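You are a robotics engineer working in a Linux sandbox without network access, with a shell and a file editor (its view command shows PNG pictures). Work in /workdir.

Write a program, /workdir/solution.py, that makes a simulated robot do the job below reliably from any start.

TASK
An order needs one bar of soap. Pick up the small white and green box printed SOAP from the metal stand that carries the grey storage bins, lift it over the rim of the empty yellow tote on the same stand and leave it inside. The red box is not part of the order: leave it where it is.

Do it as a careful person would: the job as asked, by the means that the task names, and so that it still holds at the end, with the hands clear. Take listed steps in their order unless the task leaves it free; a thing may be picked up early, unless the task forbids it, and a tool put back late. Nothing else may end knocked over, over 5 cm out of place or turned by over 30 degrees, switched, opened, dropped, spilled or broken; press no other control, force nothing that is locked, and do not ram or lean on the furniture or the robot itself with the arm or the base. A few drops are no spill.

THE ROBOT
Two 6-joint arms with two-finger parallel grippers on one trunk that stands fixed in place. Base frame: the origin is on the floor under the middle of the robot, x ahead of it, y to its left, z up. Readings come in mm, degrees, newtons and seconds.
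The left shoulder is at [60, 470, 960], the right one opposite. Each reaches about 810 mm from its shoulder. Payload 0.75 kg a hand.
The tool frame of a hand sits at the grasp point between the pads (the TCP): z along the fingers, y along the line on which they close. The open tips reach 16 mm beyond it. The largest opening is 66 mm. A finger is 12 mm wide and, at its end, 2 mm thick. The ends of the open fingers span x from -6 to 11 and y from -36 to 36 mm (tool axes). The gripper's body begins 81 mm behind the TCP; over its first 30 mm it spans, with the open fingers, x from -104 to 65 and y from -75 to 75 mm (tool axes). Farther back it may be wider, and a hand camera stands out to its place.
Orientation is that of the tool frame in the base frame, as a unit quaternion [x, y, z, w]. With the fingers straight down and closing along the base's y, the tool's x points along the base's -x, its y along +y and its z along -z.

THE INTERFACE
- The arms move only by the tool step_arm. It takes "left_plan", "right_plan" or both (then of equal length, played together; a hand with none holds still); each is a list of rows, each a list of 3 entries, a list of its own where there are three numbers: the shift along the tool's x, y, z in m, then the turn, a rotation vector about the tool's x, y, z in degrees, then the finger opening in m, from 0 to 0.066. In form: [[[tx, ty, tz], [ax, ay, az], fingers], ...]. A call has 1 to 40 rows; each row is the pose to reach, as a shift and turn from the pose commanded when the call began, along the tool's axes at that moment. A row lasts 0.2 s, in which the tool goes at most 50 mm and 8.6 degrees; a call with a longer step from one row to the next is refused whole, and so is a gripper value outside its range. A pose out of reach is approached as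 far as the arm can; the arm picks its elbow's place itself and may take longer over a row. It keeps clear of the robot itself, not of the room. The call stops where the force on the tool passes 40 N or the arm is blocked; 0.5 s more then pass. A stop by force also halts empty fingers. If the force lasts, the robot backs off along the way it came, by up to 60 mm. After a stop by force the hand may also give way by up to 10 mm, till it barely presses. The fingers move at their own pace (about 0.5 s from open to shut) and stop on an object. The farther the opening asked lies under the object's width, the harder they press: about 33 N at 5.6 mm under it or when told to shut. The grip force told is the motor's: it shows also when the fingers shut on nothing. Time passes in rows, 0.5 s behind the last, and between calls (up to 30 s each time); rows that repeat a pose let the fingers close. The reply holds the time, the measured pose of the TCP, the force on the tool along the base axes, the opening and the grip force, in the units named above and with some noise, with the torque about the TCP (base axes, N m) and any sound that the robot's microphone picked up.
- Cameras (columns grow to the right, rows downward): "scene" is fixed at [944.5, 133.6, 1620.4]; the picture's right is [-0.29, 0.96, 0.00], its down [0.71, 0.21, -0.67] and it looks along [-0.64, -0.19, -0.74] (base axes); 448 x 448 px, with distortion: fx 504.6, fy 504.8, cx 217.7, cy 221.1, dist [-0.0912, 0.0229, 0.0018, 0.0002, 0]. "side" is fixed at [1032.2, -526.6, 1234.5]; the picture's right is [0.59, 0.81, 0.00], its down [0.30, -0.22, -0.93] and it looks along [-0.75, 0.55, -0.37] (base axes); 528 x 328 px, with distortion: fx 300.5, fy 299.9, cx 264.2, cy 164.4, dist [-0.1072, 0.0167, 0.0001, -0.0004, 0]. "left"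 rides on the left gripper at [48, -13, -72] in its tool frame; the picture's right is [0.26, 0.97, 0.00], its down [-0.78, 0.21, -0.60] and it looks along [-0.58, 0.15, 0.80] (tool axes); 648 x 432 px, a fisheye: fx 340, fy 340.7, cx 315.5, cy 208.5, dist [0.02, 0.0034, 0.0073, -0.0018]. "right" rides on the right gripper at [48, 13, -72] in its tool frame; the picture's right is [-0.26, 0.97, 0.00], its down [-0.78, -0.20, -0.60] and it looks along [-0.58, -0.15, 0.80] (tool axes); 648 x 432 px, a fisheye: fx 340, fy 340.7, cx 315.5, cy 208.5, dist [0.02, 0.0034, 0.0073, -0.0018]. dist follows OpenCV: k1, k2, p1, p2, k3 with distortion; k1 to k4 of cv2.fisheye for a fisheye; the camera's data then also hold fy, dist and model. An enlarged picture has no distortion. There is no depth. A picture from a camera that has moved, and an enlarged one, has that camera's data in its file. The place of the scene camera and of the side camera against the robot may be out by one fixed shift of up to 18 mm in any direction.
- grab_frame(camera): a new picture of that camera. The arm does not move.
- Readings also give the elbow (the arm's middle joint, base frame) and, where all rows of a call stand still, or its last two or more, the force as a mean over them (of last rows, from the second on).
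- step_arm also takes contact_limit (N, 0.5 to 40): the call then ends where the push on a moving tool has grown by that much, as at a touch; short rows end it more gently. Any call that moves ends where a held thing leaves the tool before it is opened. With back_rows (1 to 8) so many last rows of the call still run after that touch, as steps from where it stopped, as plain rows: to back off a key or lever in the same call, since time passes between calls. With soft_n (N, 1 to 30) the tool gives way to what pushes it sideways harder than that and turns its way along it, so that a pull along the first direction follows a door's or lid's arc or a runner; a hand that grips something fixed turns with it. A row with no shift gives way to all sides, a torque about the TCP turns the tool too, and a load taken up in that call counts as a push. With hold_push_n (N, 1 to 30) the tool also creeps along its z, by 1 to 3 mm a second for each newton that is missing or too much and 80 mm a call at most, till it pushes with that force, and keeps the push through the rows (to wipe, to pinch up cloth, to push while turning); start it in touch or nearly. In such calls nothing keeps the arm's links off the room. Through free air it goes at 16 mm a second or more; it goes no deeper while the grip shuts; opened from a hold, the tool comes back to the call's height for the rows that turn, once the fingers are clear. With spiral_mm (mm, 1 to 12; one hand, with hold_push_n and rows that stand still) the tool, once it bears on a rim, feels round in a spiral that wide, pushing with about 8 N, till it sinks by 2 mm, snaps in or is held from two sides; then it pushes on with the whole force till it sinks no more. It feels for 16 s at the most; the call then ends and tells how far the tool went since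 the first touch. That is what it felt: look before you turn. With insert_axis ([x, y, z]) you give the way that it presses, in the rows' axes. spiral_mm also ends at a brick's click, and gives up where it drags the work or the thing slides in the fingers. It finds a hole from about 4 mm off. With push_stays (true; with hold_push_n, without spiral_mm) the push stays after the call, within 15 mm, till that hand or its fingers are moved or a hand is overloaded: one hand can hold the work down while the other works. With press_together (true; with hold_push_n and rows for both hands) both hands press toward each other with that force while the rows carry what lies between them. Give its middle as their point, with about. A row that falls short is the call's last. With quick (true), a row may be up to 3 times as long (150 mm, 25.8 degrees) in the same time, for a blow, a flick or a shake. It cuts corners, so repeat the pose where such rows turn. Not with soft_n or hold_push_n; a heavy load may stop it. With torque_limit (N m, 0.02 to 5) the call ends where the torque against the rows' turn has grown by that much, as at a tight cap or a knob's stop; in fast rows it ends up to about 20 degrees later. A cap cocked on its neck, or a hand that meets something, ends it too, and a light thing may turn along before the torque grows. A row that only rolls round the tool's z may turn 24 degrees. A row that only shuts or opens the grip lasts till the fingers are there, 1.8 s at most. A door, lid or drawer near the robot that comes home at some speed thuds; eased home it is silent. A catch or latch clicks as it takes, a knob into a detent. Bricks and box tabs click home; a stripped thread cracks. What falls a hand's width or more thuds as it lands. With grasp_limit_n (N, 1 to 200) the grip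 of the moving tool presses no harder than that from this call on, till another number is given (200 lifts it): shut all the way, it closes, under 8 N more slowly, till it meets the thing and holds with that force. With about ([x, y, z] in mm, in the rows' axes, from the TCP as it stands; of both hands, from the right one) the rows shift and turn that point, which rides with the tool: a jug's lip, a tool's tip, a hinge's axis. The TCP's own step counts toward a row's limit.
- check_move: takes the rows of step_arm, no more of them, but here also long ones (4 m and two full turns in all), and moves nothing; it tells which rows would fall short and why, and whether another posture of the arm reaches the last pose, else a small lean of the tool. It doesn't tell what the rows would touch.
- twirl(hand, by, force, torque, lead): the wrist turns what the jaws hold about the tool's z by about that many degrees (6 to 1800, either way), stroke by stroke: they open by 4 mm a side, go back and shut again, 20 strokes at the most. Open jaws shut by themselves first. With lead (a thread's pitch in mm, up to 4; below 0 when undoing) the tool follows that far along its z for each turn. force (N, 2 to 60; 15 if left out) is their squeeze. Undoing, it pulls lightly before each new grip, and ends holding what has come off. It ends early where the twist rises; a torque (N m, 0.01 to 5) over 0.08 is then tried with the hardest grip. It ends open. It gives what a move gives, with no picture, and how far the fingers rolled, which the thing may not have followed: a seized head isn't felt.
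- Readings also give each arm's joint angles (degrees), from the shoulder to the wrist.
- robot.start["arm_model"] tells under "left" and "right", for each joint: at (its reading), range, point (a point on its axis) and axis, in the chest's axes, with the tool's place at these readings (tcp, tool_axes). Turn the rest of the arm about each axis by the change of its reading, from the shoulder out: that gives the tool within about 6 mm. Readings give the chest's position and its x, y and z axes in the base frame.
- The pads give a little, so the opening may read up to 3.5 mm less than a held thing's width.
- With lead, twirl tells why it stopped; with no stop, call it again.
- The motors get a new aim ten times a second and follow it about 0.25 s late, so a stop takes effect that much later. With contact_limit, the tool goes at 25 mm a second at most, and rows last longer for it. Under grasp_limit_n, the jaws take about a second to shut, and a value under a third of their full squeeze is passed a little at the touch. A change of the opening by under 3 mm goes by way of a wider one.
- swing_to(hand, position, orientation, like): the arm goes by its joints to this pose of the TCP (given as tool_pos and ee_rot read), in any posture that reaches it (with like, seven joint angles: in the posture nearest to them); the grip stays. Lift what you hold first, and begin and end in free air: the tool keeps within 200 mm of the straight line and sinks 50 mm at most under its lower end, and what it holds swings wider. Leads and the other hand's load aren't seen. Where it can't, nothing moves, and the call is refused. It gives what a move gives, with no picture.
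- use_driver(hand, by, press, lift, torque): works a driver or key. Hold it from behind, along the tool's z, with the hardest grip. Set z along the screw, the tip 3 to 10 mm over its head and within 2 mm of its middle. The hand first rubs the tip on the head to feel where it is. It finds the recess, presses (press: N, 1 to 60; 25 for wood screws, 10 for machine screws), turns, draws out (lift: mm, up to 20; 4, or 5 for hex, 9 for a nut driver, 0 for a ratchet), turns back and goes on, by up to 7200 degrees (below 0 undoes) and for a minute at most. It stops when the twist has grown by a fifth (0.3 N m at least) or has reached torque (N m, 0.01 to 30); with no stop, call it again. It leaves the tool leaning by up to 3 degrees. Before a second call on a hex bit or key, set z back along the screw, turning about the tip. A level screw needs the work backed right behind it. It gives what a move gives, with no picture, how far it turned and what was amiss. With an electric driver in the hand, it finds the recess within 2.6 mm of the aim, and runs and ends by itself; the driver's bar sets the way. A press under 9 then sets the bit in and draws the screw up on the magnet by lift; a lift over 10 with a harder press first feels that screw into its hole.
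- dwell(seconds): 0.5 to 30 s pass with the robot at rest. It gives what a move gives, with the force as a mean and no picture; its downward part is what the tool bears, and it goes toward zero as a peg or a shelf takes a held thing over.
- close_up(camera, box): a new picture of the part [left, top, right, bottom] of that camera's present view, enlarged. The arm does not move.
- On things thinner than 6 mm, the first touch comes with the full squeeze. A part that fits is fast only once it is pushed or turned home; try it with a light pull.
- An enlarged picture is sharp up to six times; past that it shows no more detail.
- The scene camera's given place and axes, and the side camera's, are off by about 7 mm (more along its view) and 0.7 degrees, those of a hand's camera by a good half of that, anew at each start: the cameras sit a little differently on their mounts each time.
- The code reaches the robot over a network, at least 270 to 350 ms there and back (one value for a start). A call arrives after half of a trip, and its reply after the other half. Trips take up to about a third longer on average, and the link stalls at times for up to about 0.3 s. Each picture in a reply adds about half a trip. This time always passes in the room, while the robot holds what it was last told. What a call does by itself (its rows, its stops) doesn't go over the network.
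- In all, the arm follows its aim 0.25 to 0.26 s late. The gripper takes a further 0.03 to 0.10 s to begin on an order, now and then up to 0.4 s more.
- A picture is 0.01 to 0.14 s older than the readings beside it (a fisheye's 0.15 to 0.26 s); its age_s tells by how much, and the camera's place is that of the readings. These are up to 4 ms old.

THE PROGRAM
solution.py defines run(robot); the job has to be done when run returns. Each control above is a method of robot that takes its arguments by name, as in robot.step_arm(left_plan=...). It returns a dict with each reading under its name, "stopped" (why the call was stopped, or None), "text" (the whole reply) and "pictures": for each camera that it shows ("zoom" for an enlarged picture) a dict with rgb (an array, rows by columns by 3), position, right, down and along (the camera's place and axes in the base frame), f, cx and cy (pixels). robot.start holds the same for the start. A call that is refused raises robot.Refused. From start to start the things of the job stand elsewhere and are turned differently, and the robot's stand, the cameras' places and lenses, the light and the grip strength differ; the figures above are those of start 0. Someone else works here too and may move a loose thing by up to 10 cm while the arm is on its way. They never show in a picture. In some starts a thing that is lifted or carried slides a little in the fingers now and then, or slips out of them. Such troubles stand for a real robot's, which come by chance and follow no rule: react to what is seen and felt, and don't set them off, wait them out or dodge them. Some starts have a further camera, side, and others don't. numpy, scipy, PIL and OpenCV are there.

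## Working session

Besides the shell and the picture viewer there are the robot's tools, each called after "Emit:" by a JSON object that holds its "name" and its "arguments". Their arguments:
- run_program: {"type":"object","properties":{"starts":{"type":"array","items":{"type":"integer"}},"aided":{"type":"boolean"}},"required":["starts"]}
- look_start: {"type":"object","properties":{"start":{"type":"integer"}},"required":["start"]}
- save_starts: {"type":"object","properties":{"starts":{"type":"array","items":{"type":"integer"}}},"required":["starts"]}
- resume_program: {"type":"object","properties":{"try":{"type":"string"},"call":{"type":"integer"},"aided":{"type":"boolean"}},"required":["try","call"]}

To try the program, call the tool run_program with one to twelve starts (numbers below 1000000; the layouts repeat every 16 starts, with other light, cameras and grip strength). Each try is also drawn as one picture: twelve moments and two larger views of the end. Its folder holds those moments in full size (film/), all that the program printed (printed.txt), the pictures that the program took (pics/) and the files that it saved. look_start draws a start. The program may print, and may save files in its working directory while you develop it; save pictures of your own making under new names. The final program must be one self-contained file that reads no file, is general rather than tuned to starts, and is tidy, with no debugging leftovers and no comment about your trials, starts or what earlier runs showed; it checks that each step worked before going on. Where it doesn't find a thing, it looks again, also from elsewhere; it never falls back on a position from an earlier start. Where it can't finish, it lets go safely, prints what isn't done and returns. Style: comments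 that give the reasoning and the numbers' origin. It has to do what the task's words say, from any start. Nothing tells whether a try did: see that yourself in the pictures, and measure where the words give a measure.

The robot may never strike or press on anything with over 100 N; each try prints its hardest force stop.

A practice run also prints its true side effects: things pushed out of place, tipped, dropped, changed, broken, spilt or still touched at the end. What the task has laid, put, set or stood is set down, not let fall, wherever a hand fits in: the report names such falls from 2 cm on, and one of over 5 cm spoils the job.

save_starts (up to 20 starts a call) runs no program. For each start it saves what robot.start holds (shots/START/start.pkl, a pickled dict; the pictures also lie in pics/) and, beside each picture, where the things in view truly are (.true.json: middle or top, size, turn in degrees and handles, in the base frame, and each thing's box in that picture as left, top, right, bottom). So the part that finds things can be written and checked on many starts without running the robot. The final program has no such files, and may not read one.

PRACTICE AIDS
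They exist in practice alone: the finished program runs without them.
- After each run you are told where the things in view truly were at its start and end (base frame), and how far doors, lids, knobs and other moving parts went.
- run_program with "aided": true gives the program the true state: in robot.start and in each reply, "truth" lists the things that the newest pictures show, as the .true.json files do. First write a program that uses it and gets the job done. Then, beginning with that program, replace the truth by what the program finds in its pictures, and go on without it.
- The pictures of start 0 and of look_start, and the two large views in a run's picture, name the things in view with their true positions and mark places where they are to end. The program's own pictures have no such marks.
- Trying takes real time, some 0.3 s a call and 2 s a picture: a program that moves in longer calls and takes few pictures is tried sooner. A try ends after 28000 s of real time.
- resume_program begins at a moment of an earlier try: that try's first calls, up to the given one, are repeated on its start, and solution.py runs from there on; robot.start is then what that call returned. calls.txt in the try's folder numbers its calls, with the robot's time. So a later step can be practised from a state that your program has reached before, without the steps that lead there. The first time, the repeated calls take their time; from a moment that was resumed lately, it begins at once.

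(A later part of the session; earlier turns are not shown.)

Emit:
{"name": "run_program", "arguments": {"starts": [200,201,202,203,204,205,206,207,208,209,210,211], "aided": false}}

```text
start 200: the program ran to its end; ended at 88 s after 69 calls; force stops 0; side effects: none; picture: runs/013_start200/film.png
truly, at the start (base frame, mm): soap box middle [600.0, -250.0, 719.0], turned 0.0 degrees; open tub middle [560.0, 60.0, 811.0], turned 0.0 degrees
truly, at the end (base frame, mm): soap box middle [568.0, 119.0, 753.0], turned 53.0 degrees; open tub middle [560.0, 60.0, 811.0], turned 0.0 degrees; second clamp lever middle [740.0, 303.0, 743.0], turned to -0.0 degrees (shut 0.0, open 100.0); stationery box middle [600.0, -400.0, 724.0], turned -90.0 degrees
truly, parts that move: third clamp lever turns from 0 (shut) to 100 (open) degrees: -0 at the start, -0 to -0 on the way, -0 at the end; third clamp plunger slides from -1 (shut) to 24 (open) mm: 0.4 at the start, 0.4 to 0.4 on the way, 0.4 at the end; third clamp tip slides from 0 (shut) to 5 (open) mm: 2 at the start, 2 to 2 on the way, 2 at the end; fourth clamp lever turns from 0 (shut) to 100 (open) degrees: -0 at the start, -0 to -0 on the way, -0 at the end; second clamp lever turns from 0 (shut) to 100 (open) degrees: -0 at the start, -0 to -0 on the way, -0 at the end
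The soap is in the tote.

start 201: the program ran to its end; ended at 88 s after 66 calls; force stops 0; side effects: none; picture: runs/013_start201/film.png
truly, at the start (base frame, mm): soap box middle [500.0, -300.0, 719.0], turned 0.0 degrees; open tub middle [460.0, 10.0, 811.0], turned 0.0 degrees
truly, at the end (base frame, mm): soap box middle [463.0, 91.0, 753.0], turned 84.0 degrees; open tub middle [460.0, 10.0, 811.0], turned 0.0 degrees; stationery box middle [500.0, -450.0, 724.0], turned -90.0 degrees; second clamp lever middle [640.0, 253.0, 743.0], turned to -0.0 degrees (shut 0.0, open 100.0)
truly, parts that move: second clamp lever turns from 0 (shut) to 100 (open) degrees: -0 at the start, -0 to -0 on the way, -0 at the end; third clamp lever turns from 0 (shut) to 100 (open) degrees: -0 at the start, -0 to -0 on the way, -0 at the end; third clamp plunger slides from -1 (shut) to 24 (open) mm: 0.4 at the start, 0.4 to 0.4 on the way, 0.4 at the end; third clamp tip slides from 0 (shut) to 5 (open) mm: 2 at the start, 2 to 2 on the way, 2 at the end; fourth clamp lever turns from 0 (shut) to 100 (open) degrees: -0 at the start, -0 to -0 on the way, -0 at the end
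The soap is in the tote.

start 202: the program ran to its end; ended at 143 s after 99 calls; force stops 0; side effects: none; picture: runs/013_start202/film.png
truly, at the start (base frame, mm): soap box middle [550.0, -300.0, 719.0], turned 0.0 degrees; open tub middle [510.0, 10.0, 811.0], turned 0.0 degrees
truly, at the end (base frame, mm): soap box middle [517.0, 84.0, 753.0], turned 73.0 degrees; open tub middle [510.0, 10.0, 811.0], turned 0.0 degrees; stationery box middle [550.0, -450.0, 724.0], turned -90.0 degrees; second clamp lever middle [690.0, 254.0, 743.0], turned to -0.0 degrees (shut 0.0, open 100.0)
truly, parts that move: third clamp lever turns from 0 (shut) to 100 (open) degrees: -0 at the start, -0 to -0 on the way, -0 at the end; third clamp plunger slides from -1 (shut) to 24 (open) mm: 0.4 at the start, 0.4 to 0.4 on the way, 0.4 at the end; third clamp tip slides from 0 (shut) to 5 (open) mm: 2 at the start, 2 to 2 on the way, 2 at the end; fourth clamp lever turns from 0 (shut) to 100 (open) degrees: -0 at the start, -0 to -0 on the way, -0 at the end; second clamp lever turns from 0 (shut) to 100 (open) degrees: -0 at the start, -0 to -0 on the way, -0 at the end
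Setback: the soap slipped out of the right hand
The soap is in the tote.

start 203: the program ran to its end; ended at 86 s after 60 calls; force stops 0; side effects: none; picture: runs/013_start203/film.png
truly, at the start (base frame, mm): soap box middle [600.0, -200.0, 719.0], turned 0.0 degrees; open tub middle [560.0, 110.0, 811.0], turned 0.0 degrees
truly, at the end (base frame, mm): soap box middle [559.0, 204.0, 753.0], turned 92.0 degrees; open tub middle [560.0, 110.0, 811.0], turned 0.0 degrees; second clamp lever middle [740.0, 353.0, 743.0], turned to -0.0 degrees (shut 0.0, open 100.0); stationery box middle [600.0, -350.0, 724.0], turned -90.0 degrees
truly, parts that move: third clamp lever turns from 0 (shut) to 100 (open) degrees: -0 at the start, -0 to -0 on the way, -0 at the end; third clamp plunger slides from -1 (shut) to 24 (open) mm: 0.4 at the start, 0.4 to 0.4 on the way, 0.4 at the end; third clamp tip slides from 0 (shut) to 5 (open) mm: 2 at the start, 2 to 2 on the way, 2 at the end; fourth clamp lever turns from 0 (shut) to 100 (open) degrees: -0 at the start, -0 to -0 on the way, -0 at the end; second clamp lever turns from 0 (shut) to 100 (open) degrees: -0 at the start, -0 to -0 on the way, -0 at the end; second clamp plunger slides from -1 (shut) to 24 (open) mm: 0.4 at the start, 0.4 to 0.4 on the way, 0.4 at the end; second clamp tip slides from 0 (shut) to 5 (open) mm: 2 at the start, 2 to 2 on the way, 2 at the end
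The soap is in the tote.

start 204: the program ran to its end; ended at 82 s after 62 calls; force stops 0; side effects: none; picture: runs/013_start204/film.png
truly, at the start (base frame, mm): soap box middle [550.0, -250.0, 719.0], turned 0.0 degrees; open tub middle [510.0, 60.0, 811.0], turned 0.0 degrees
truly, at the end (base frame, mm): soap box middle [505.0, 144.0, 753.0], turned 102.0 degrees; open tub middle [510.0, 60.0, 811.0], turned 0.0 degrees; stationery box middle [550.0, -400.0, 724.0], turned -90.0 degrees; second clamp lever middle [690.0, 304.0, 743.0], turned to -0.0 degrees (shut 0.0, open 100.0)
truly, parts that move: third clamp lever turns from 0 (shut) to 100 (open) degrees: -0 at the start, -0 to -0 on the way, -0 at the end; third clamp plunger slides from -1 (shut) to 24 (open) mm: 0.4 at the start, 0.4 to 0.4 on the way, 0.4 at the end; third clamp tip slides from 0 (shut) to 5 (open) mm: 2 at the start, 2 to 2 on the way, 2 at the end; fourth clamp lever turns from 0 (shut) to 100 (open) degrees: -0 at the start, -0 to -0 on the way, -0 at the end; second clamp lever turns from 0 (shut) to 100 (open) degrees: -0 at the start, -0 to -0 on the way, -0 at the end; second clamp plunger slides from -1 (shut) to 24 (open) mm: 0.4 at the start, 0.4 to 0.4 on the way, 0.4 at the end
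The soap is in the tote.

start 205: the program ran to its end; ended at 86 s after 64 calls; force stops 0; side effects: none; picture: runs/013_start205/film.png
truly, at the start (base frame, mm): soap box middle [550.0, -300.0, 719.0], turned 0.0 degrees; open tub middle [510.0, 10.0, 811.0], turned 0.0 degrees
truly, at the end (base frame, mm): soap box middle [528.0, 64.0, 753.0], turned 35.0 degrees; open tub middle [510.0, 10.0, 811.0], turned 0.0 degrees; stationery box middle [550.0, -450.0, 724.0], turned -90.0 degrees; second clamp lever middle [690.0, 253.0, 743.0], turned to -0.0 degrees (shut 0.0, open 100.0)
truly, parts that move: third clamp lever turns from 0 (shut) to 100 (open) degrees: -0 at the start, -0 to -0 on the way, -0 at the end; third clamp plunger slides from -1 (shut) to 24 (open) mm: 0.4 at the start, 0.4 to 0.4 on the way, 0.4 at the end; third clamp tip slides from 0 (shut) to 5 (open) mm: 2 at the start, 2 to 2 on the way, 2 at the end; fourth clamp lever turns from 0 (shut) to 100 (open) degrees: -0 at the start, -0 to -0 on the way, -0 at the end; second clamp lever turns from 0 (shut) to 100 (open) degrees: -0 at the start, -0 to -0 on the way, -0 at the end; second clamp plunger slides from -1 (shut) to 24 (open) mm: 0.4 at the start, 0.4 to 0.4 on the way, 0.4 at the end; second clamp tip slides from 0 (shut) to 5 (open) mm: 2 at the start, 2 to 2 on the way, 2 at the end
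The soap is in the tote.

start 206: the program ran to its end; ended at 87 s after 65 calls; force stops 0; side effects: none; picture: runs/013_start206/film.png
truly, at the start (base frame, mm): soap box middle [550.0, -250.0, 719.0], turned 0.0 degrees; open tub middle [510.0, 60.0, 811.0], turned 0.0 degrees; stationery box middle [550.0, -400.0, 724.0], turned -90.0 degrees
truly, at the end (base frame, mm): soap box middle [519.0, 144.0, 753.0], turned 70.0 degrees; open tub middle [510.0, 60.0, 811.0], turned 0.0 degrees; stationery box middle [550.0, -400.0, 724.0], turned -90.0 degrees; second clamp lever middle [690.0, 303.0, 743.0], turned to -0.0 degrees (shut 0.0, open 100.0)
truly, parts that move: third clamp lever turns from 0 (shut) to 100 (open) degrees: -0 at the start, -0 to -0 on the way, -0 at the end; third clamp plunger slides from -1 (shut) to 24 (open) mm: 0.4 at the start, 0.4 to 0.4 on the way, 0.4 at the end; third clamp tip slides from 0 (shut) to 5 (open) mm: 2 at the start, 2 to 2 on the way, 2 at the end; fourth clamp lever turns from 0 (shut) to 100 (open) degrees: -0 at the start, -0 to -0 on the way, -0 at the end; second clamp lever turns from 0 (shut) to 100 (open) degrees: -0 at the start, -0 to -0 on the way, -0 at the end; second clamp plunger slides from -1 (shut) to 24 (open) mm: 0.4 at the start, 0.4 to 0.4 on the way, 0.4 at the end; second clamp tip slides from 0 (shut) to 5 (open) mm: 2 at the start, 2 to 2 on the way, 2 at the end
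The soap is in the tote.

start 207: the program ran to its end; ended at 130 s after 95 calls; force stops 0; side effects: none; picture: runs/013_start207/film.png
truly, at the start (base frame, mm): soap box middle [500.0, -300.0, 719.0], turned 0.0 degrees; open tub middle [460.0, 10.0, 811.0], turned 0.0 degrees
truly, at the end (base frame, mm): soap box middle [466.0, 91.0, 753.0], turned -104.0 degrees; open tub middle [460.0, 10.0, 811.0], turned 0.0 degrees; stationery box middle [500.0, -450.0, 724.0], turned -90.0 degrees; second clamp lever middle [640.0, 254.0, 743.0], turned to -0.0 degrees (shut 0.0, open 100.0); third clamp lever middle [640.0, -222.0, 743.0], turned to -0.0 degrees (shut 0.0, open 100.0)
truly, parts that move: third clamp lever turns from 0 (shut) to 100 (open) degrees: -0 at the start, -0 to -0 on the way, -0 at the end; third clamp plunger slides from -1 (shut) to 24 (open) mm: 0.4 at the start, 0.4 to 0.4 on the way, 0.4 at the end; third clamp tip slides from 0 (shut) to 5 (open) mm: 2 at the start, 2 to 2 on the way, 2 at the end; fourth clamp lever turns from 0 (shut) to 100 (open) degrees: -0 at the start, -0 to -0 on the way, -0 at the end; second clamp lever turns from 0 (shut) to 100 (open) degrees: -0 at the start, -0 to -0 on the way, -0 at the end; second clamp plunger slides from -1 (shut) to 24 (open) mm: 0.4 at the start, 0.4 to 0.4 on the way, 0.4 at the end
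Setback: the soap slipped out of the right hand
The soap is in the tote.

start 208: the program ran to its end; ended at 92 s after 67 calls; force stops 0; side effects: none; picture: runs/013_start208/film.png
truly, at the start (base frame, mm): soap box middle [550.0, -250.0, 719.0], turned 0.0 degrees; open tub middle [510.0, 60.0, 811.0], turned 0.0 degrees
truly, at the end (base frame, mm): soap box middle [529.0, 143.0, 753.0], turned 156.0 degrees; open tub middle [510.0, 60.0, 811.0], turned 0.0 degrees; stationery box middle [550.0, -400.0, 724.0], turned -90.0 degrees; second clamp lever middle [690.0, 304.0, 743.0], turned to -0.0 degrees (shut 0.0, open 100.0)
truly, parts that move: third clamp lever turns from 0 (shut) to 100 (open) degrees: -0 at the start, -0 to -0 on the way, -0 at the end; third clamp plunger slides from -1 (shut) to 24 (open) mm: 0.4 at the start, 0.4 to 0.4 on the way, 0.4 at the end; third clamp tip slides from 0 (shut) to 5 (open) mm: 2 at the start, 2 to 2 on the way, 2 at the end; fourth clamp lever turns from 0 (shut) to 100 (open) degrees: -0 at the start, -0 to -0 on the way, -0 at the end; second clamp lever turns from 0 (shut) to 100 (open) degrees: -0 at the start, -0 to -0 on the way, -0 at the end; second clamp plunger slides from -1 (shut) to 24 (open) mm: 0.4 at the start, 0.4 to 0.4 on the way, 0.4 at the end; second clamp tip slides from 0 (shut) to 5 (open) mm: 2 at the start, 2 to 2 on the way, 2 at the end
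The soap is in the tote.

start 209: the program ran to its end; ended at 79 s after 58 calls; force stops 0; side effects: none; picture: runs/013_start209/film.png
truly, at the start (base frame, mm): soap box middle [600.0, -250.0, 719.0], turned 0.0 degrees; open tub middle [560.0, 60.0, 811.0], turned 0.0 degrees
truly, at the end (base frame, mm): soap box middle [551.0, 127.0, 753.0], turned 62.0 degrees; open tub middle [560.0, 60.0, 811.0], turned 0.0 degrees; second clamp lever middle [740.0, 304.0, 743.0], turned to -0.0 degrees (shut 0.0, open 100.0); stationery box middle [600.0, -400.0, 724.0], turned -90.0 degrees
truly, parts that move: third clamp lever turns from 0 (shut) to 100 (open) degrees: -0 at the start, -0 to -0 on the way, -0 at the end; third clamp plunger slides from -1 (shut) to 24 (open) mm: 0.4 at the start, 0.4 to 0.4 on the way, 0.4 at the end; third clamp tip slides from 0 (shut) to 5 (open) mm: 2 at the start, 2 to 2 on the way, 2 at the end; fourth clamp lever turns from 0 (shut) to 100 (open) degrees: -0 at the start, -0 to -0 on the way, -0 at the end; second clamp lever turns from 0 (shut) to 100 (open) degrees: -0 at the start, -0 to -0 on the way, -0 at the end; second clamp plunger slides from -1 (shut) to 24 (open) mm: 0.4 at the start, 0.4 to 0.4 on the way, 0.4 at the end; second clamp tip slides from 0 (shut) to 5 (open) mm: 2 at the start, 2 to 2 on the way, 2 at the end
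The soap is in the tote.

start 210: the program ran to its end; ended at 81 s after 59 calls; force stops 0; side effects: none; picture: runs/013_start210/film.png
truly, at the start (base frame, mm): soap box middle [600.0, -200.0, 719.0], turned 0.0 degrees; open tub middle [560.0, 110.0, 811.0], turned 0.0 degrees
truly, at the end (base frame, mm): soap box middle [555.0, 213.0, 753.0], turned 77.0 degrees; open tub middle [560.0, 110.0, 811.0], turned 0.0 degrees; second clamp lever middle [740.0, 353.0, 743.0], turned to -0.0 degrees (shut 0.0, open 100.0); stationery box middle [600.0, -350.0, 724.0], turned -90.0 degrees
truly, parts that move: third clamp lever turns from 0 (shut) to 100 (open) degrees: -0 at the start, -0 to -0 on the way, -0 at the end; third clamp plunger slides from -1 (shut) to 24 (open) mm: 0.4 at the start, 0.4 to 0.4 on the way, 0.4 at the end; third clamp tip slides from 0 (shut) to 5 (open) mm: 2 at the start, 2 to 2 on the way, 2 at the end; fourth clamp lever turns from 0 (shut) to 100 (open) degrees: -0 at the start, -0 to -0 on the way, -0 at the end; second clamp lever turns from 0 (shut) to 100 (open) degrees: -0 at the start, -0 to -0 on the way, -0 at the end
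The soap is in the tote.

start 211: the program ran to its end; ended at 88 s after 63 calls; force stops 0; side effects: none; picture: runs/013_start211/film.png
truly, at the start (base frame, mm): soap box middle [600.0, -250.0, 719.0], turned 0.0 degrees; open tub middle [560.0, 60.0, 811.0], turned 0.0 degrees
truly, at the end (base frame, mm): soap box middle [563.0, 127.0, 753.0], turned 118.0 degrees; open tub middle [560.0, 60.0, 811.0], turned 0.0 degrees; second clamp lever middle [740.0, 303.0, 743.0], turned to -0.0 degrees (shut 0.0, open 100.0); stationery box middle [600.0, -400.0, 724.0], turned -90.0 degrees
truly, parts that move: third clamp lever turns from 0 (shut) to 100 (open) degrees: -0 at the start, -0 to -0 on the way, -0 at the end; third clamp plunger slides from -1 (shut) to 24 (open) mm: 0.4 at the start, 0.4 to 0.4 on the way, 0.4 at the end; third clamp tip slides from 0 (shut) to 5 (open) mm: 2 at the start, 2 to 2 on the way, 2 at the end; fourth clamp lever turns from 0 (shut) to 100 (open) degrees: -0 at the start, -0 to -0 on the way, -0 at the end; second clamp lever turns from 0 (shut) to 100 (open) degrees: -0 at the start, -0 to -0 on the way, -0 at the end; second clamp plunger slides from -1 (shut) to 24 (open) mm: 0.4 at the start, 0.4 to 0.4 on the way, 0.4 at the end
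The soap is in the tote.
```

View /workdir/runs/013_start200/film.png

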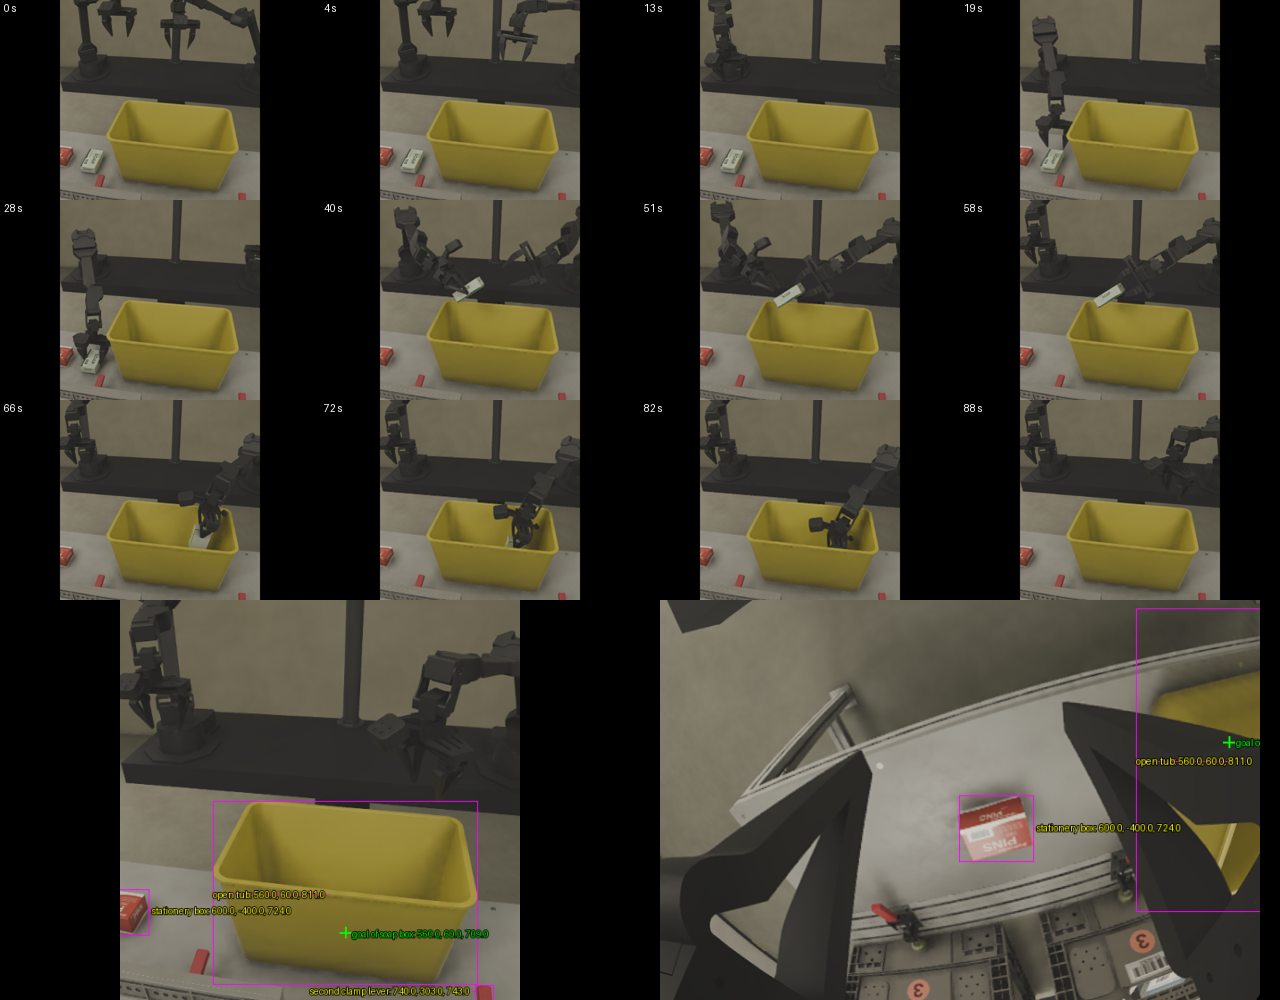

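View /workdir/runs/013_start202/film.png

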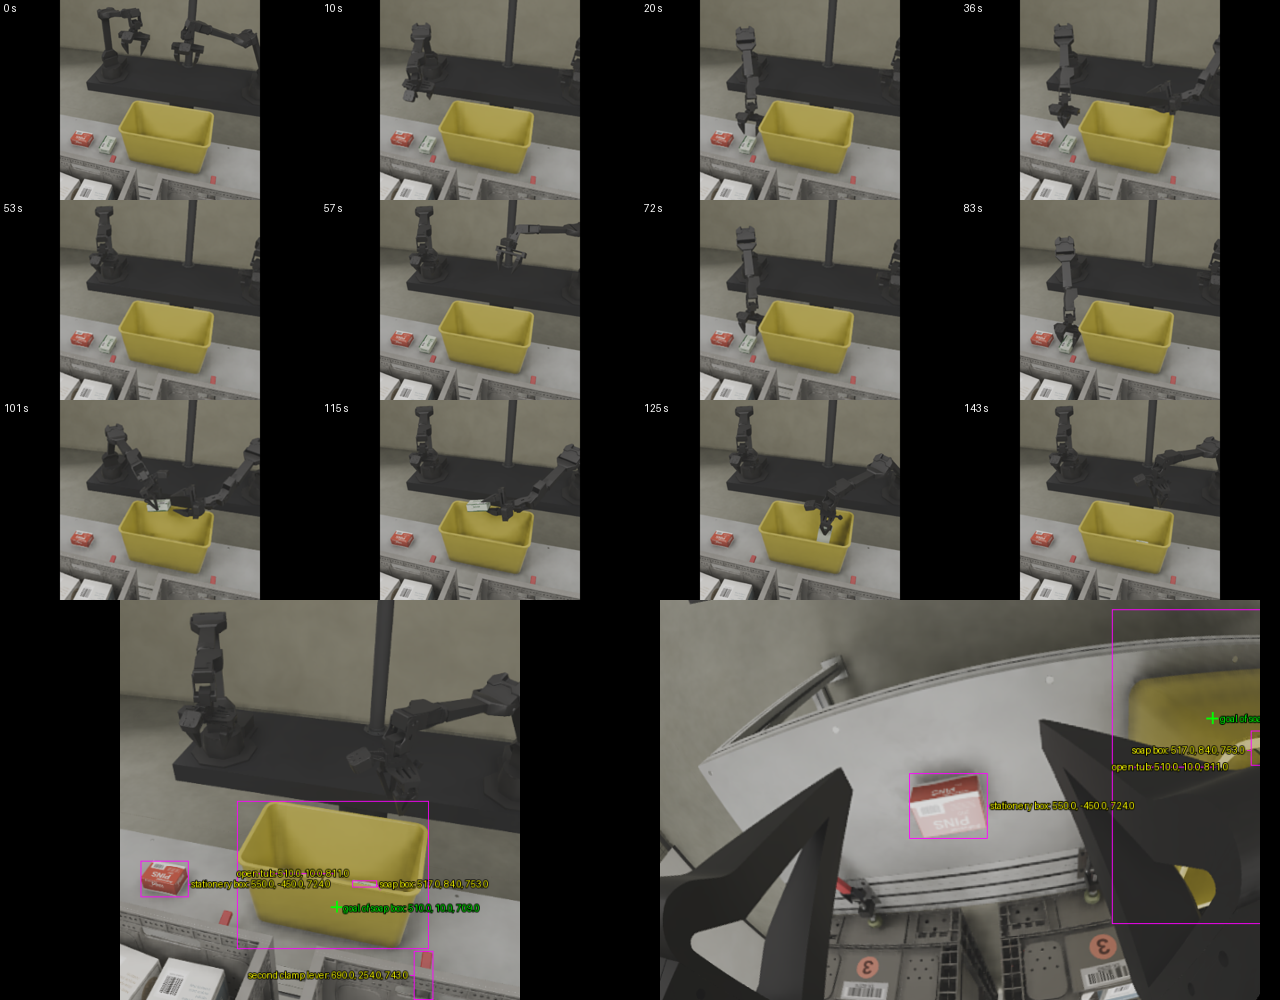

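View /workdir/runs/013_start207/film.png

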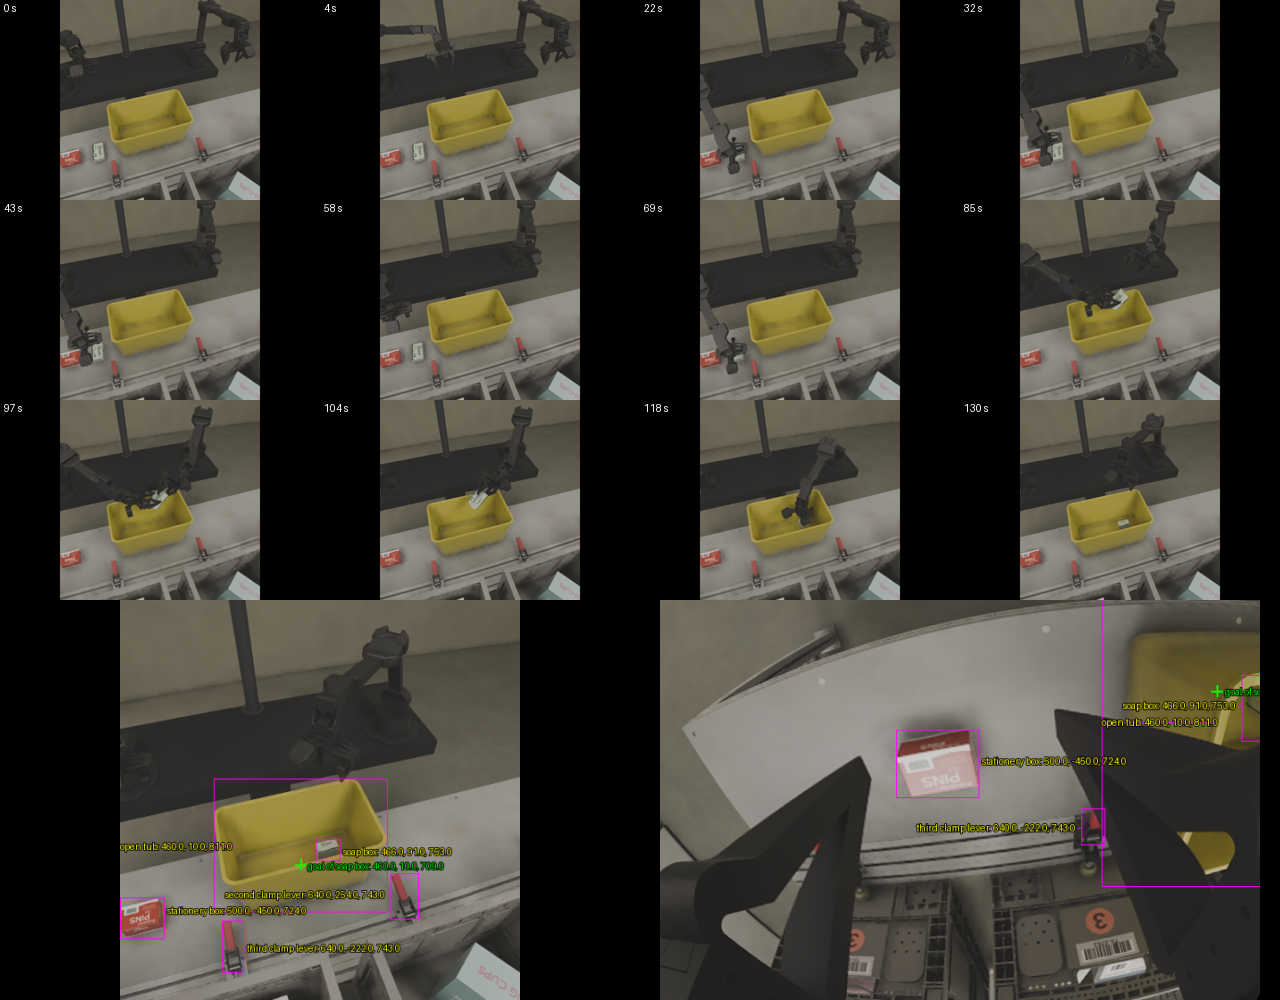

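```bash
cd /workdir; ls runs/013_start202; sed -n 1,110p runs/013_start202/calls.txt | cut -c1-160
```

```text
calls.txt
film
film.png
pics
printed.txt
solution.py
1 0.2 s grab_frame
2 2.6 s step_arm
3 3.0 s grab_frame
4 3.9 s grab_frame
5 4.5 s grab_frame
6 7.6 s step_arm
7 10.1 s step_arm
8 10.5 s grab_frame
9 13.5 s grab_frame
10 15.9 s step_arm
11 16.3 s grab_frame
12 17.9 s step_arm
13 18.3 s grab_frame
14 19.8 s step_arm
15 20.2 s grab_frame
16 21.5 s step_arm
17 21.9 s grab_frame
18 23.3 s step_arm
19 23.7 s grab_frame
20 25.0 s step_arm
21 25.4 s grab_frame
22 26.8 s step_arm
23 27.8 s step_arm
24 29.5 s step_arm
25 29.9 s grab_frame
26 33.5 s step_arm
27 36.2 s step_arm
28 37.3 s step_arm
29 38.4 s step_arm
30 40.0 s step_arm
31 41.5 s step_arm
32 44.7 s step_arm
33 46.6 s step_arm
34 48.1 s step_arm
35 49.2 s step_arm
36 51.5 s step_arm
37 52.6 s step_arm
38 53.1 s grab_frame
39 56.4 s step_arm
40 56.8 s grab_frame
41 57.5 s grab_frame
42 58.0 s grab_frame
43 61.1 s step_arm
44 63.1 s step_arm
45 63.5 s grab_frame
46 66.4 s grab_frame
47 68.7 s step_arm
48 69.2 s grab_frame
49 70.7 s step_arm
50 71.1 s grab_frame
51 72.4 s step_arm
52 72.8 s grab_frame
53 74.1 s step_arm
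54 74.6 s grab_frame
55 75.9 s step_arm
56 76.4 s grab_frame
57 77.7 s step_arm
58 78.1 s grab_frame
59 79.4 s step_arm
60 80.6 s step_arm
61 82.3 s step_arm
62 82.8 s grab_frame
63 86.5 s step_arm
64 90.0 s step_arm
65 91.3 s step_arm
66 96.0 s step_arm
67 97.3 s step_arm
68 97.6 s grab_frame
69 99.2 s step_arm
70 99.6 s grab_frame
71 101.2 s step_arm
72 101.6 s grab_frame
73 103.1 s step_arm
74 104.8 s step_arm
75 106.5 s step_arm
76 108.1 s step_arm
77 109.2 s step_arm
78 113.1 s step_arm
79 114.2 s step_arm
80 114.6 s grab_frame
81 117.1 s step_arm
82 118.3 s step_arm
83 123.4 s step_arm
84 124.5 s step_arm
85 124.9 s grab_frame
86 125.5 s grab_frame
87 127.4 s step_arm
88 128.5 s step_arm
89 129.6 s step_arm
90 130.7 s step_arm
91 131.7 s step_arm
92 132.8 s step_arm
93 133.9 s step_arm
94 135.0 s step_arm
95 136.9 s step_arm
96 138.4 s step_arm
97 139.5 s step_arm
98 141.7 s step_arm
99 142.2 s grab_frame
```

Emit:
{"name": "run_program", "arguments": {"starts": [212,213,214,215,4801,16003,52005,123456,300007,555550,777772,999993], "aided": false}}

```text
start 212: the program ran to its end; ended at 92 s after 67 calls; force stops 0; side effects: none; picture: runs/014_start212/film.png
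truly, at the start (base frame, mm): soap box middle [550.0, -250.0, 719.0], turned 0.0 degrees; open tub middle [510.0, 60.0, 811.0], turned 0.0 degrees
truly, at the end (base frame, mm): soap box middle [517.0, 150.0, 753.0], turned 56.0 degrees; open tub middle [510.0, 60.0, 811.0], turned 0.0 degrees; stationery box middle [550.0, -400.0, 724.0], turned -90.0 degrees; second clamp lever middle [690.0, 304.0, 743.0], turned to -0.0 degrees (shut 0.0, open 100.0)
truly, parts that move: third clamp lever turns from 0 (shut) to 100 (open) degrees: -0 at the start, -0 to -0 on the way, -0 at the end; third clamp plunger slides from -1 (shut) to 24 (open) mm: 0.4 at the start, 0.4 to 0.4 on the way, 0.4 at the end; third clamp tip slides from 0 (shut) to 5 (open) mm: 2 at the start, 2 to 2 on the way, 2 at the end; fourth clamp lever turns from 0 (shut) to 100 (open) degrees: -0 at the start, -0 to -0 on the way, -0 at the end; second clamp lever turns from 0 (shut) to 100 (open) degrees: -0 at the start, -0 to -0 on the way, -0 at the end
The soap is in the tote.

start 213: the program ran to its end; ended at 84 s after 63 calls; force stops 0; side effects: none; picture: runs/014_start213/film.png
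truly, at the start (base frame, mm): soap box middle [600.0, -200.0, 719.0], turned 0.0 degrees; open tub middle [560.0, 110.0, 811.0], turned 0.0 degrees
truly, at the end (base frame, mm): soap box middle [559.0, 197.0, 753.0], turned 93.0 degrees; open tub middle [560.0, 110.0, 811.0], turned 0.0 degrees; second clamp lever middle [740.0, 353.0, 743.0], turned to -0.0 degrees (shut 0.0, open 100.0); stationery box middle [600.0, -350.0, 724.0], turned -90.0 degrees
truly, parts that move: third clamp lever turns from 0 (shut) to 100 (open) degrees: -0 at the start, -0 to -0 on the way, -0 at the end; third clamp plunger slides from -1 (shut) to 24 (open) mm: 0.4 at the start, 0.4 to 0.4 on the way, 0.4 at the end; third clamp tip slides from 0 (shut) to 5 (open) mm: 2 at the start, 2 to 2 on the way, 2 at the end; second clamp lever turns from 0 (shut) to 100 (open) degrees: -0 at the start, -0 to -0 on the way, -0 at the end; second clamp plunger slides from -1 (shut) to 24 (open) mm: 0.4 at the start, 0.4 to 0.4 on the way, 0.4 at the end; second clamp tip slides from 0 (shut) to 5 (open) mm: 2 at the start, 2 to 2 on the way, 2 at the end
The soap is in the tote.

start 214: the program ran to its end; ended at 85 s after 66 calls; force stops 0; side effects: none; picture: runs/014_start214/film.png
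truly, at the start (base frame, mm): soap box middle [500.0, -250.0, 719.0], turned 0.0 degrees; open tub middle [460.0, 60.0, 811.0], turned 0.0 degrees
truly, at the end (base frame, mm): soap box middle [460.0, 134.0, 753.0], turned 91.0 degrees; open tub middle [460.0, 60.0, 811.0], turned 0.0 degrees; stationery box middle [500.0, -400.0, 724.0], turned -90.0 degrees; second clamp lever middle [640.0, 303.0, 743.0], turned to -0.0 degrees (shut 0.0, open 100.0)
truly, parts that move: second clamp lever turns from 0 (shut) to 100 (open) degrees: -0 at the start, -0 to -0 on the way, -0 at the end; third clamp lever turns from 0 (shut) to 100 (open) degrees: -0 at the start, -0 to -0 on the way, -0 at the end; third clamp plunger slides from -1 (shut) to 24 (open) mm: 0.4 at the start, 0.4 to 0.4 on the way, 0.4 at the end; third clamp tip slides from 0 (shut) to 5 (open) mm: 2 at the start, 2 to 2 on the way, 2 at the end; second clamp plunger slides from -1 (shut) to 24 (open) mm: 0.4 at the start, 0.4 to 0.4 on the way, 0.4 at the end; second clamp tip slides from 0 (shut) to 5 (open) mm: 2 at the start, 2 to 2 on the way, 2 at the end
The soap is in the tote.

start 215: the program ran to its end; ended at 85 s after 62 calls; force stops 0; side effects: none; picture: runs/014_start215/film.png
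truly, at the start (base frame, mm): soap box middle [450.0, -200.0, 719.0], turned 0.0 degrees; open tub middle [410.0, 110.0, 811.0], turned 0.0 degrees
truly, at the end (base frame, mm): soap box middle [413.0, 193.0, 753.0], turned 85.0 degrees; open tub middle [410.0, 110.0, 811.0], turned 0.0 degrees; stationery box middle [450.0, -350.0, 724.0], turned -90.0 degrees; second clamp lever middle [590.0, 353.0, 743.0], turned to -0.0 degrees (shut 0.0, open 100.0)
truly, parts that move: second clamp lever turns from 0 (shut) to 100 (open) degrees: -0 at the start, -0 to -0 on the way, -0 at the end; third clamp lever turns from 0 (shut) to 100 (open) degrees: -0 at the start, -0 to -0 on the way, -0 at the end; third clamp plunger slides from -1 (shut) to 24 (open) mm: 0.4 at the start, 0.4 to 0.4 on the way, 0.4 at the end; third clamp tip slides from 0 (shut) to 5 (open) mm: 2 at the start, 2 to 2 on the way, 2 at the end; fourth clamp lever turns from 0 (shut) to 100 (open) degrees: -0 at the start, -0 to -0 on the way, -0 at the end; second clamp plunger slides from -1 (shut) to 24 (open) mm: 0.4 at the start, 0.4 to 0.4 on the way, 0.4 at the end; second clamp tip slides from 0 (shut) to 5 (open) mm: 2 at the start, 2 to 2 on the way, 2 at the end
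The soap is in the tote.

start 4801: the program ran to its end; ended at 85 s after 66 calls; force stops 0; side effects: none; picture: runs/014_start4801/film.png
truly, at the start (base frame, mm): soap box middle [600.0, -250.0, 719.0], turned 0.0 degrees; open tub middle [560.0, 60.0, 811.0], turned 0.0 degrees
truly, at the end (base frame, mm): soap box middle [552.0, 129.0, 753.0], turned 39.0 degrees; open tub middle [560.0, 60.0, 811.0], turned 0.0 degrees; second clamp lever middle [740.0, 304.0, 743.0], turned to -0.0 degrees (shut 0.0, open 100.0); stationery box middle [600.0, -400.0, 724.0], turned -90.0 degrees
truly, parts that move: third clamp lever turns from 0 (shut) to 100 (open) degrees: -0 at the start, -0 to -0 on the way, -0 at the end; third clamp plunger slides from -1 (shut) to 24 (open) mm: 0.4 at the start, 0.4 to 0.4 on the way, 0.4 at the end; third clamp tip slides from 0 (shut) to 5 (open) mm: 2 at the start, 2 to 2 on the way, 2 at the end; fourth clamp lever turns from 0 (shut) to 100 (open) degrees: -0 at the start, -0 to -0 on the way, -0 at the end; second clamp lever turns from 0 (shut) to 100 (open) degrees: -0 at the start, -0 to -0 on the way, -0 at the end; second clamp plunger slides from -1 (shut) to 24 (open) mm: 0.4 at the start, 0.4 to 0.4 on the way, 0.4 at the end; second clamp tip slides from 0 (shut) to 5 (open) mm: 2 at the start, 2 to 2 on the way, 2 at the end
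The soap is in the tote.

start 16003: the program ran to its end; ended at 85 s after 61 calls; force stops 0; side effects: none; picture: runs/014_start16003/film.png
truly, at the start (base frame, mm): soap box middle [600.0, -250.0, 719.0], turned 0.0 degrees; open tub middle [560.0, 60.0, 811.0], turned 0.0 degrees
truly, at the end (base frame, mm): soap box middle [560.0, 120.0, 753.0], turned 125.0 degrees; open tub middle [560.0, 60.0, 811.0], turned 0.0 degrees; second clamp lever middle [740.0, 304.0, 743.0], turned to -0.0 degrees (shut 0.0, open 100.0); stationery box middle [600.0, -400.0, 724.0], turned -90.0 degrees
truly, parts that move: third clamp lever turns from 0 (shut) to 100 (open) degrees: -0 at the start, -0 to -0 on the way, -0 at the end; third clamp plunger slides from -1 (shut) to 24 (open) mm: 0.4 at the start, 0.4 to 0.4 on the way, 0.4 at the end; third clamp tip slides from 0 (shut) to 5 (open) mm: 2 at the start, 2 to 2 on the way, 2 at the end; fourth clamp lever turns from 0 (shut) to 100 (open) degrees: -0 at the start, -0 to -0 on the way, -0 at the end; second clamp lever turns from 0 (shut) to 100 (open) degrees: -0 at the start, -0 to -0 on the way, -0 at the end; second clamp plunger slides from -1 (shut) to 24 (open) mm: 0.4 at the start, 0.4 to 0.4 on the way, 0.4 at the end; second clamp tip slides from 0 (shut) to 5 (open) mm: 2 at the start, 2 to 2 on the way, 2 at the end
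The soap is in the tote.

start 52005: the program ran to its end; ended at 93 s after 65 calls; force stops 0; side effects: none; picture: runs/014_start52005/film.png
truly, at the start (base frame, mm): soap box middle [600.0, -200.0, 719.0], turned 0.0 degrees; open tub middle [560.0, 110.0, 811.0], turned 0.0 degrees
truly, at the end (base frame, mm): soap box middle [566.0, 189.0, 753.0], turned 75.0 degrees; open tub middle [560.0, 110.0, 811.0], turned 0.0 degrees; second clamp lever middle [740.0, 353.0, 743.0], turned to -0.0 degrees (shut 0.0, open 100.0); stationery box middle [600.0, -350.0, 724.0], turned -90.0 degrees
truly, parts that move: third clamp lever turns from 0 (shut) to 100 (open) degrees: -0 at the start, -0 to -0 on the way, -0 at the end; third clamp plunger slides from -1 (shut) to 24 (open) mm: 0.4 at the start, 0.4 to 0.4 on the way, 0.4 at the end; third clamp tip slides from 0 (shut) to 5 (open) mm: 2 at the start, 2 to 2 on the way, 2 at the end; fourth clamp lever turns from 0 (shut) to 100 (open) degrees: -0 at the start, -0 to -0 on the way, -0 at the end; second clamp lever turns from 0 (shut) to 100 (open) degrees: -0 at the start, -0 to -0 on the way, -0 at the end; second clamp plunger slides from -1 (shut) to 24 (open) mm: 0.4 at the start, 0.4 to 0.4 on the way, 0.4 at the end; second clamp tip slides from 0 (shut) to 5 (open) mm: 2 at the start, 2 to 2 on the way, 2 at the end
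The soap is in the tote.

start 123456: the program ran to its end; ended at 91 s after 67 calls; force stops 0; side effects: none; picture: runs/014_start123456/film.png
truly, at the start (base frame, mm): soap box middle [550.0, -250.0, 719.0], turned 0.0 degrees; open tub middle [510.0, 60.0, 811.0], turned 0.0 degrees
truly, at the end (base frame, mm): soap box middle [528.0, 146.0, 753.0], turned 55.0 degrees; open tub middle [510.0, 60.0, 811.0], turned 0.0 degrees; stationery box middle [550.0, -400.0, 724.0], turned -90.0 degrees; second clamp lever middle [690.0, 304.0, 743.0], turned to -0.0 degrees (shut 0.0, open 100.0)
truly, parts that move: third clamp lever turns from 0 (shut) to 100 (open) degrees: -0 at the start, -0 to -0 on the way, -0 at the end; third clamp plunger slides from -1 (shut) to 24 (open) mm: 0.4 at the start, 0.4 to 0.4 on the way, 0.4 at the end; third clamp tip slides from 0 (shut) to 5 (open) mm: 2 at the start, 2 to 2 on the way, 2 at the end; fourth clamp lever turns from 0 (shut) to 100 (open) degrees: -0 at the start, -0 to -0 on the way, -0 at the end; second clamp lever turns from 0 (shut) to 100 (open) degrees: -0 at the start, -0 to -0 on the way, -0 at the end; second clamp tip slides from 0 (shut) to 5 (open) mm: 2 at the start, 2 to 2 on the way, 2 at the end
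The soap is in the tote.

start 300007: the program ran to its end; ended at 87 s after 65 calls; force stops 0; side effects: none; picture: runs/014_start300007/film.png
truly, at the start (base frame, mm): soap box middle [450.0, -200.0, 719.0], turned 0.0 degrees; open tub middle [410.0, 110.0, 811.0], turned 0.0 degrees
truly, at the end (base frame, mm): soap box middle [416.0, 177.0, 753.0], turned 74.0 degrees; open tub middle [410.0, 110.0, 811.0], turned 0.0 degrees; stationery box middle [450.0, -350.0, 724.0], turned -90.0 degrees; second clamp lever middle [590.0, 353.0, 743.0], turned to -0.0 degrees (shut 0.0, open 100.0)
truly, parts that move: second clamp lever turns from 0 (shut) to 100 (open) degrees: -0 at the start, -0 to -0 on the way, -0 at the end; third clamp lever turns from 0 (shut) to 100 (open) degrees: -0 at the start, -0 to -0 on the way, -0 at the end; third clamp plunger slides from -1 (shut) to 24 (open) mm: 0.4 at the start, 0.4 to 0.4 on the way, 0.4 at the end; third clamp tip slides from 0 (shut) to 5 (open) mm: 2 at the start, 2 to 2 on the way, 2 at the end; fourth clamp lever turns from 0 (shut) to 100 (open) degrees: -0 at the start, -0 to -0 on the way, -0 at the end; second clamp plunger slides from -1 (shut) to 24 (open) mm: 0.4 at the start, 0.4 to 0.4 on the way, 0.4 at the end; second clamp tip slides from 0 (shut) to 5 (open) mm: 2 at the start, 2 to 2 on the way, 2 at the end
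The soap is in the tote.

start 555550: the program ran to its end; ended at 192 s after 144 calls; force stops 0; side effects: none; picture: runs/014_start555550/film.png
truly, at the start (base frame, mm): soap box middle [550.0, -250.0, 719.0], turned 0.0 degrees; open tub middle [510.0, 60.0, 811.0], turned 0.0 degrees
truly, at the end (base frame, mm): soap box middle [527.0, 144.0, 753.0], turned 54.0 degrees; open tub middle [510.0, 60.0, 811.0], turned 0.0 degrees; stationery box middle [550.0, -400.0, 724.0], turned -90.0 degrees; second clamp lever middle [690.0, 304.0, 743.0], turned to -0.0 degrees (shut 0.0, open 100.0)
truly, parts that move: third clamp lever turns from 0 (shut) to 100 (open) degrees: -0 at the start, -0 to -0 on the way, -0 at the end; third clamp plunger slides from -1 (shut) to 24 (open) mm: 0.4 at the start, 0.4 to 0.4 on the way, 0.4 at the end; third clamp tip slides from 0 (shut) to 5 (open) mm: 2 at the start, 2 to 2 on the way, 2 at the end; fourth clamp lever turns from 0 (shut) to 100 (open) degrees: -0 at the start, -0 to -0 on the way, -0 at the end; second clamp lever turns from 0 (shut) to 100 (open) degrees: -0 at the start, -0 to -0 on the way, -0 at the end; second clamp tip slides from 0 (shut) to 5 (open) mm: 2 at the start, 2 to 2 on the way, 2 at the end
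Setback: the soap slipped out of the right hand
Setback: the soap slipped out of the right hand
The soap is in the tote.

start 777772: the program ran to its end; ended at 88 s after 64 calls; force stops 0; side effects: none; picture: runs/014_start777772/film.png
truly, at the start (base frame, mm): soap box middle [550.0, -250.0, 719.0], turned 0.0 degrees; open tub middle [510.0, 60.0, 811.0], turned 0.0 degrees
truly, at the end (base frame, mm): soap box middle [507.0, 146.0, 753.0], turned 98.0 degrees; open tub middle [510.0, 60.0, 811.0], turned 0.0 degrees; stationery box middle [550.0, -400.0, 724.0], turned -90.0 degrees
truly, parts that move: third clamp lever turns from 0 (shut) to 100 (open) degrees: -0 at the start, -0 to -0 on the way, -0 at the end; third clamp plunger slides from -1 (shut) to 24 (open) mm: 0.4 at the start, 0.4 to 0.4 on the way, 0.4 at the end; third clamp tip slides from 0 (shut) to 5 (open) mm: 2 at the start, 2 to 2 on the way, 2 at the end; fourth clamp lever turns from 0 (shut) to 100 (open) degrees: -0 at the start, -0 to -0 on the way, -0 at the end; second clamp tip slides from 0 (shut) to 5 (open) mm: 2 at the start, 2 to 2 on the way, 2 at the end
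The soap is in the tote.

start 999993: the program ran to its end; ended at 81 s after 59 calls; force stops 0; side effects: none; picture: runs/014_start999993/film.png
truly, at the start (base frame, mm): soap box middle [500.0, -300.0, 719.0], turned 0.0 degrees; open tub middle [460.0, 10.0, 811.0], turned 0.0 degrees; stationery box middle [500.0, -450.0, 724.0], turned -90.0 degrees
truly, at the end (base frame, mm): soap box middle [459.0, 96.0, 753.0], turned -87.0 degrees; open tub middle [460.0, 10.0, 811.0], turned 0.0 degrees; stationery box middle [500.0, -450.0, 724.0], turned -90.0 degrees; second clamp lever middle [640.0, 253.0, 743.0], turned to -0.0 degrees (shut 0.0, open 100.0); third clamp lever middle [640.0, -223.0, 743.0], turned to -0.0 degrees (shut 0.0, open 100.0)
truly, parts that move: second clamp lever turns from 0 (shut) to 100 (open) degrees: -0 at the start, -0 to -0 on the way, -0 at the end; third clamp lever turns from 0 (shut) to 100 (open) degrees: -0 at the start, -0 to -0 on the way, -0 at the end; third clamp plunger slides from -1 (shut) to 24 (open) mm: 0.4 at the start, 0.4 to 0.4 on the way, 0.4 at the end; third clamp tip slides from 0 (shut) to 5 (open) mm: 2 at the start, 2 to 2 on the way, 2 at the end; fourth clamp lever turns from 0 (shut) to 100 (open) degrees: -0 at the start, -0 to -0 on the way, -0 at the end; second clamp plunger slides from -1 (shut) to 24 (open) mm: 0.4 at the start, 0.4 to 0.4 on the way, 0.4 at the end; second clamp tip slides from 0 (shut) to 5 (open) mm: 2 at the start, 2 to 2 on the way, 2 at the end
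The soap is in the tote.
```

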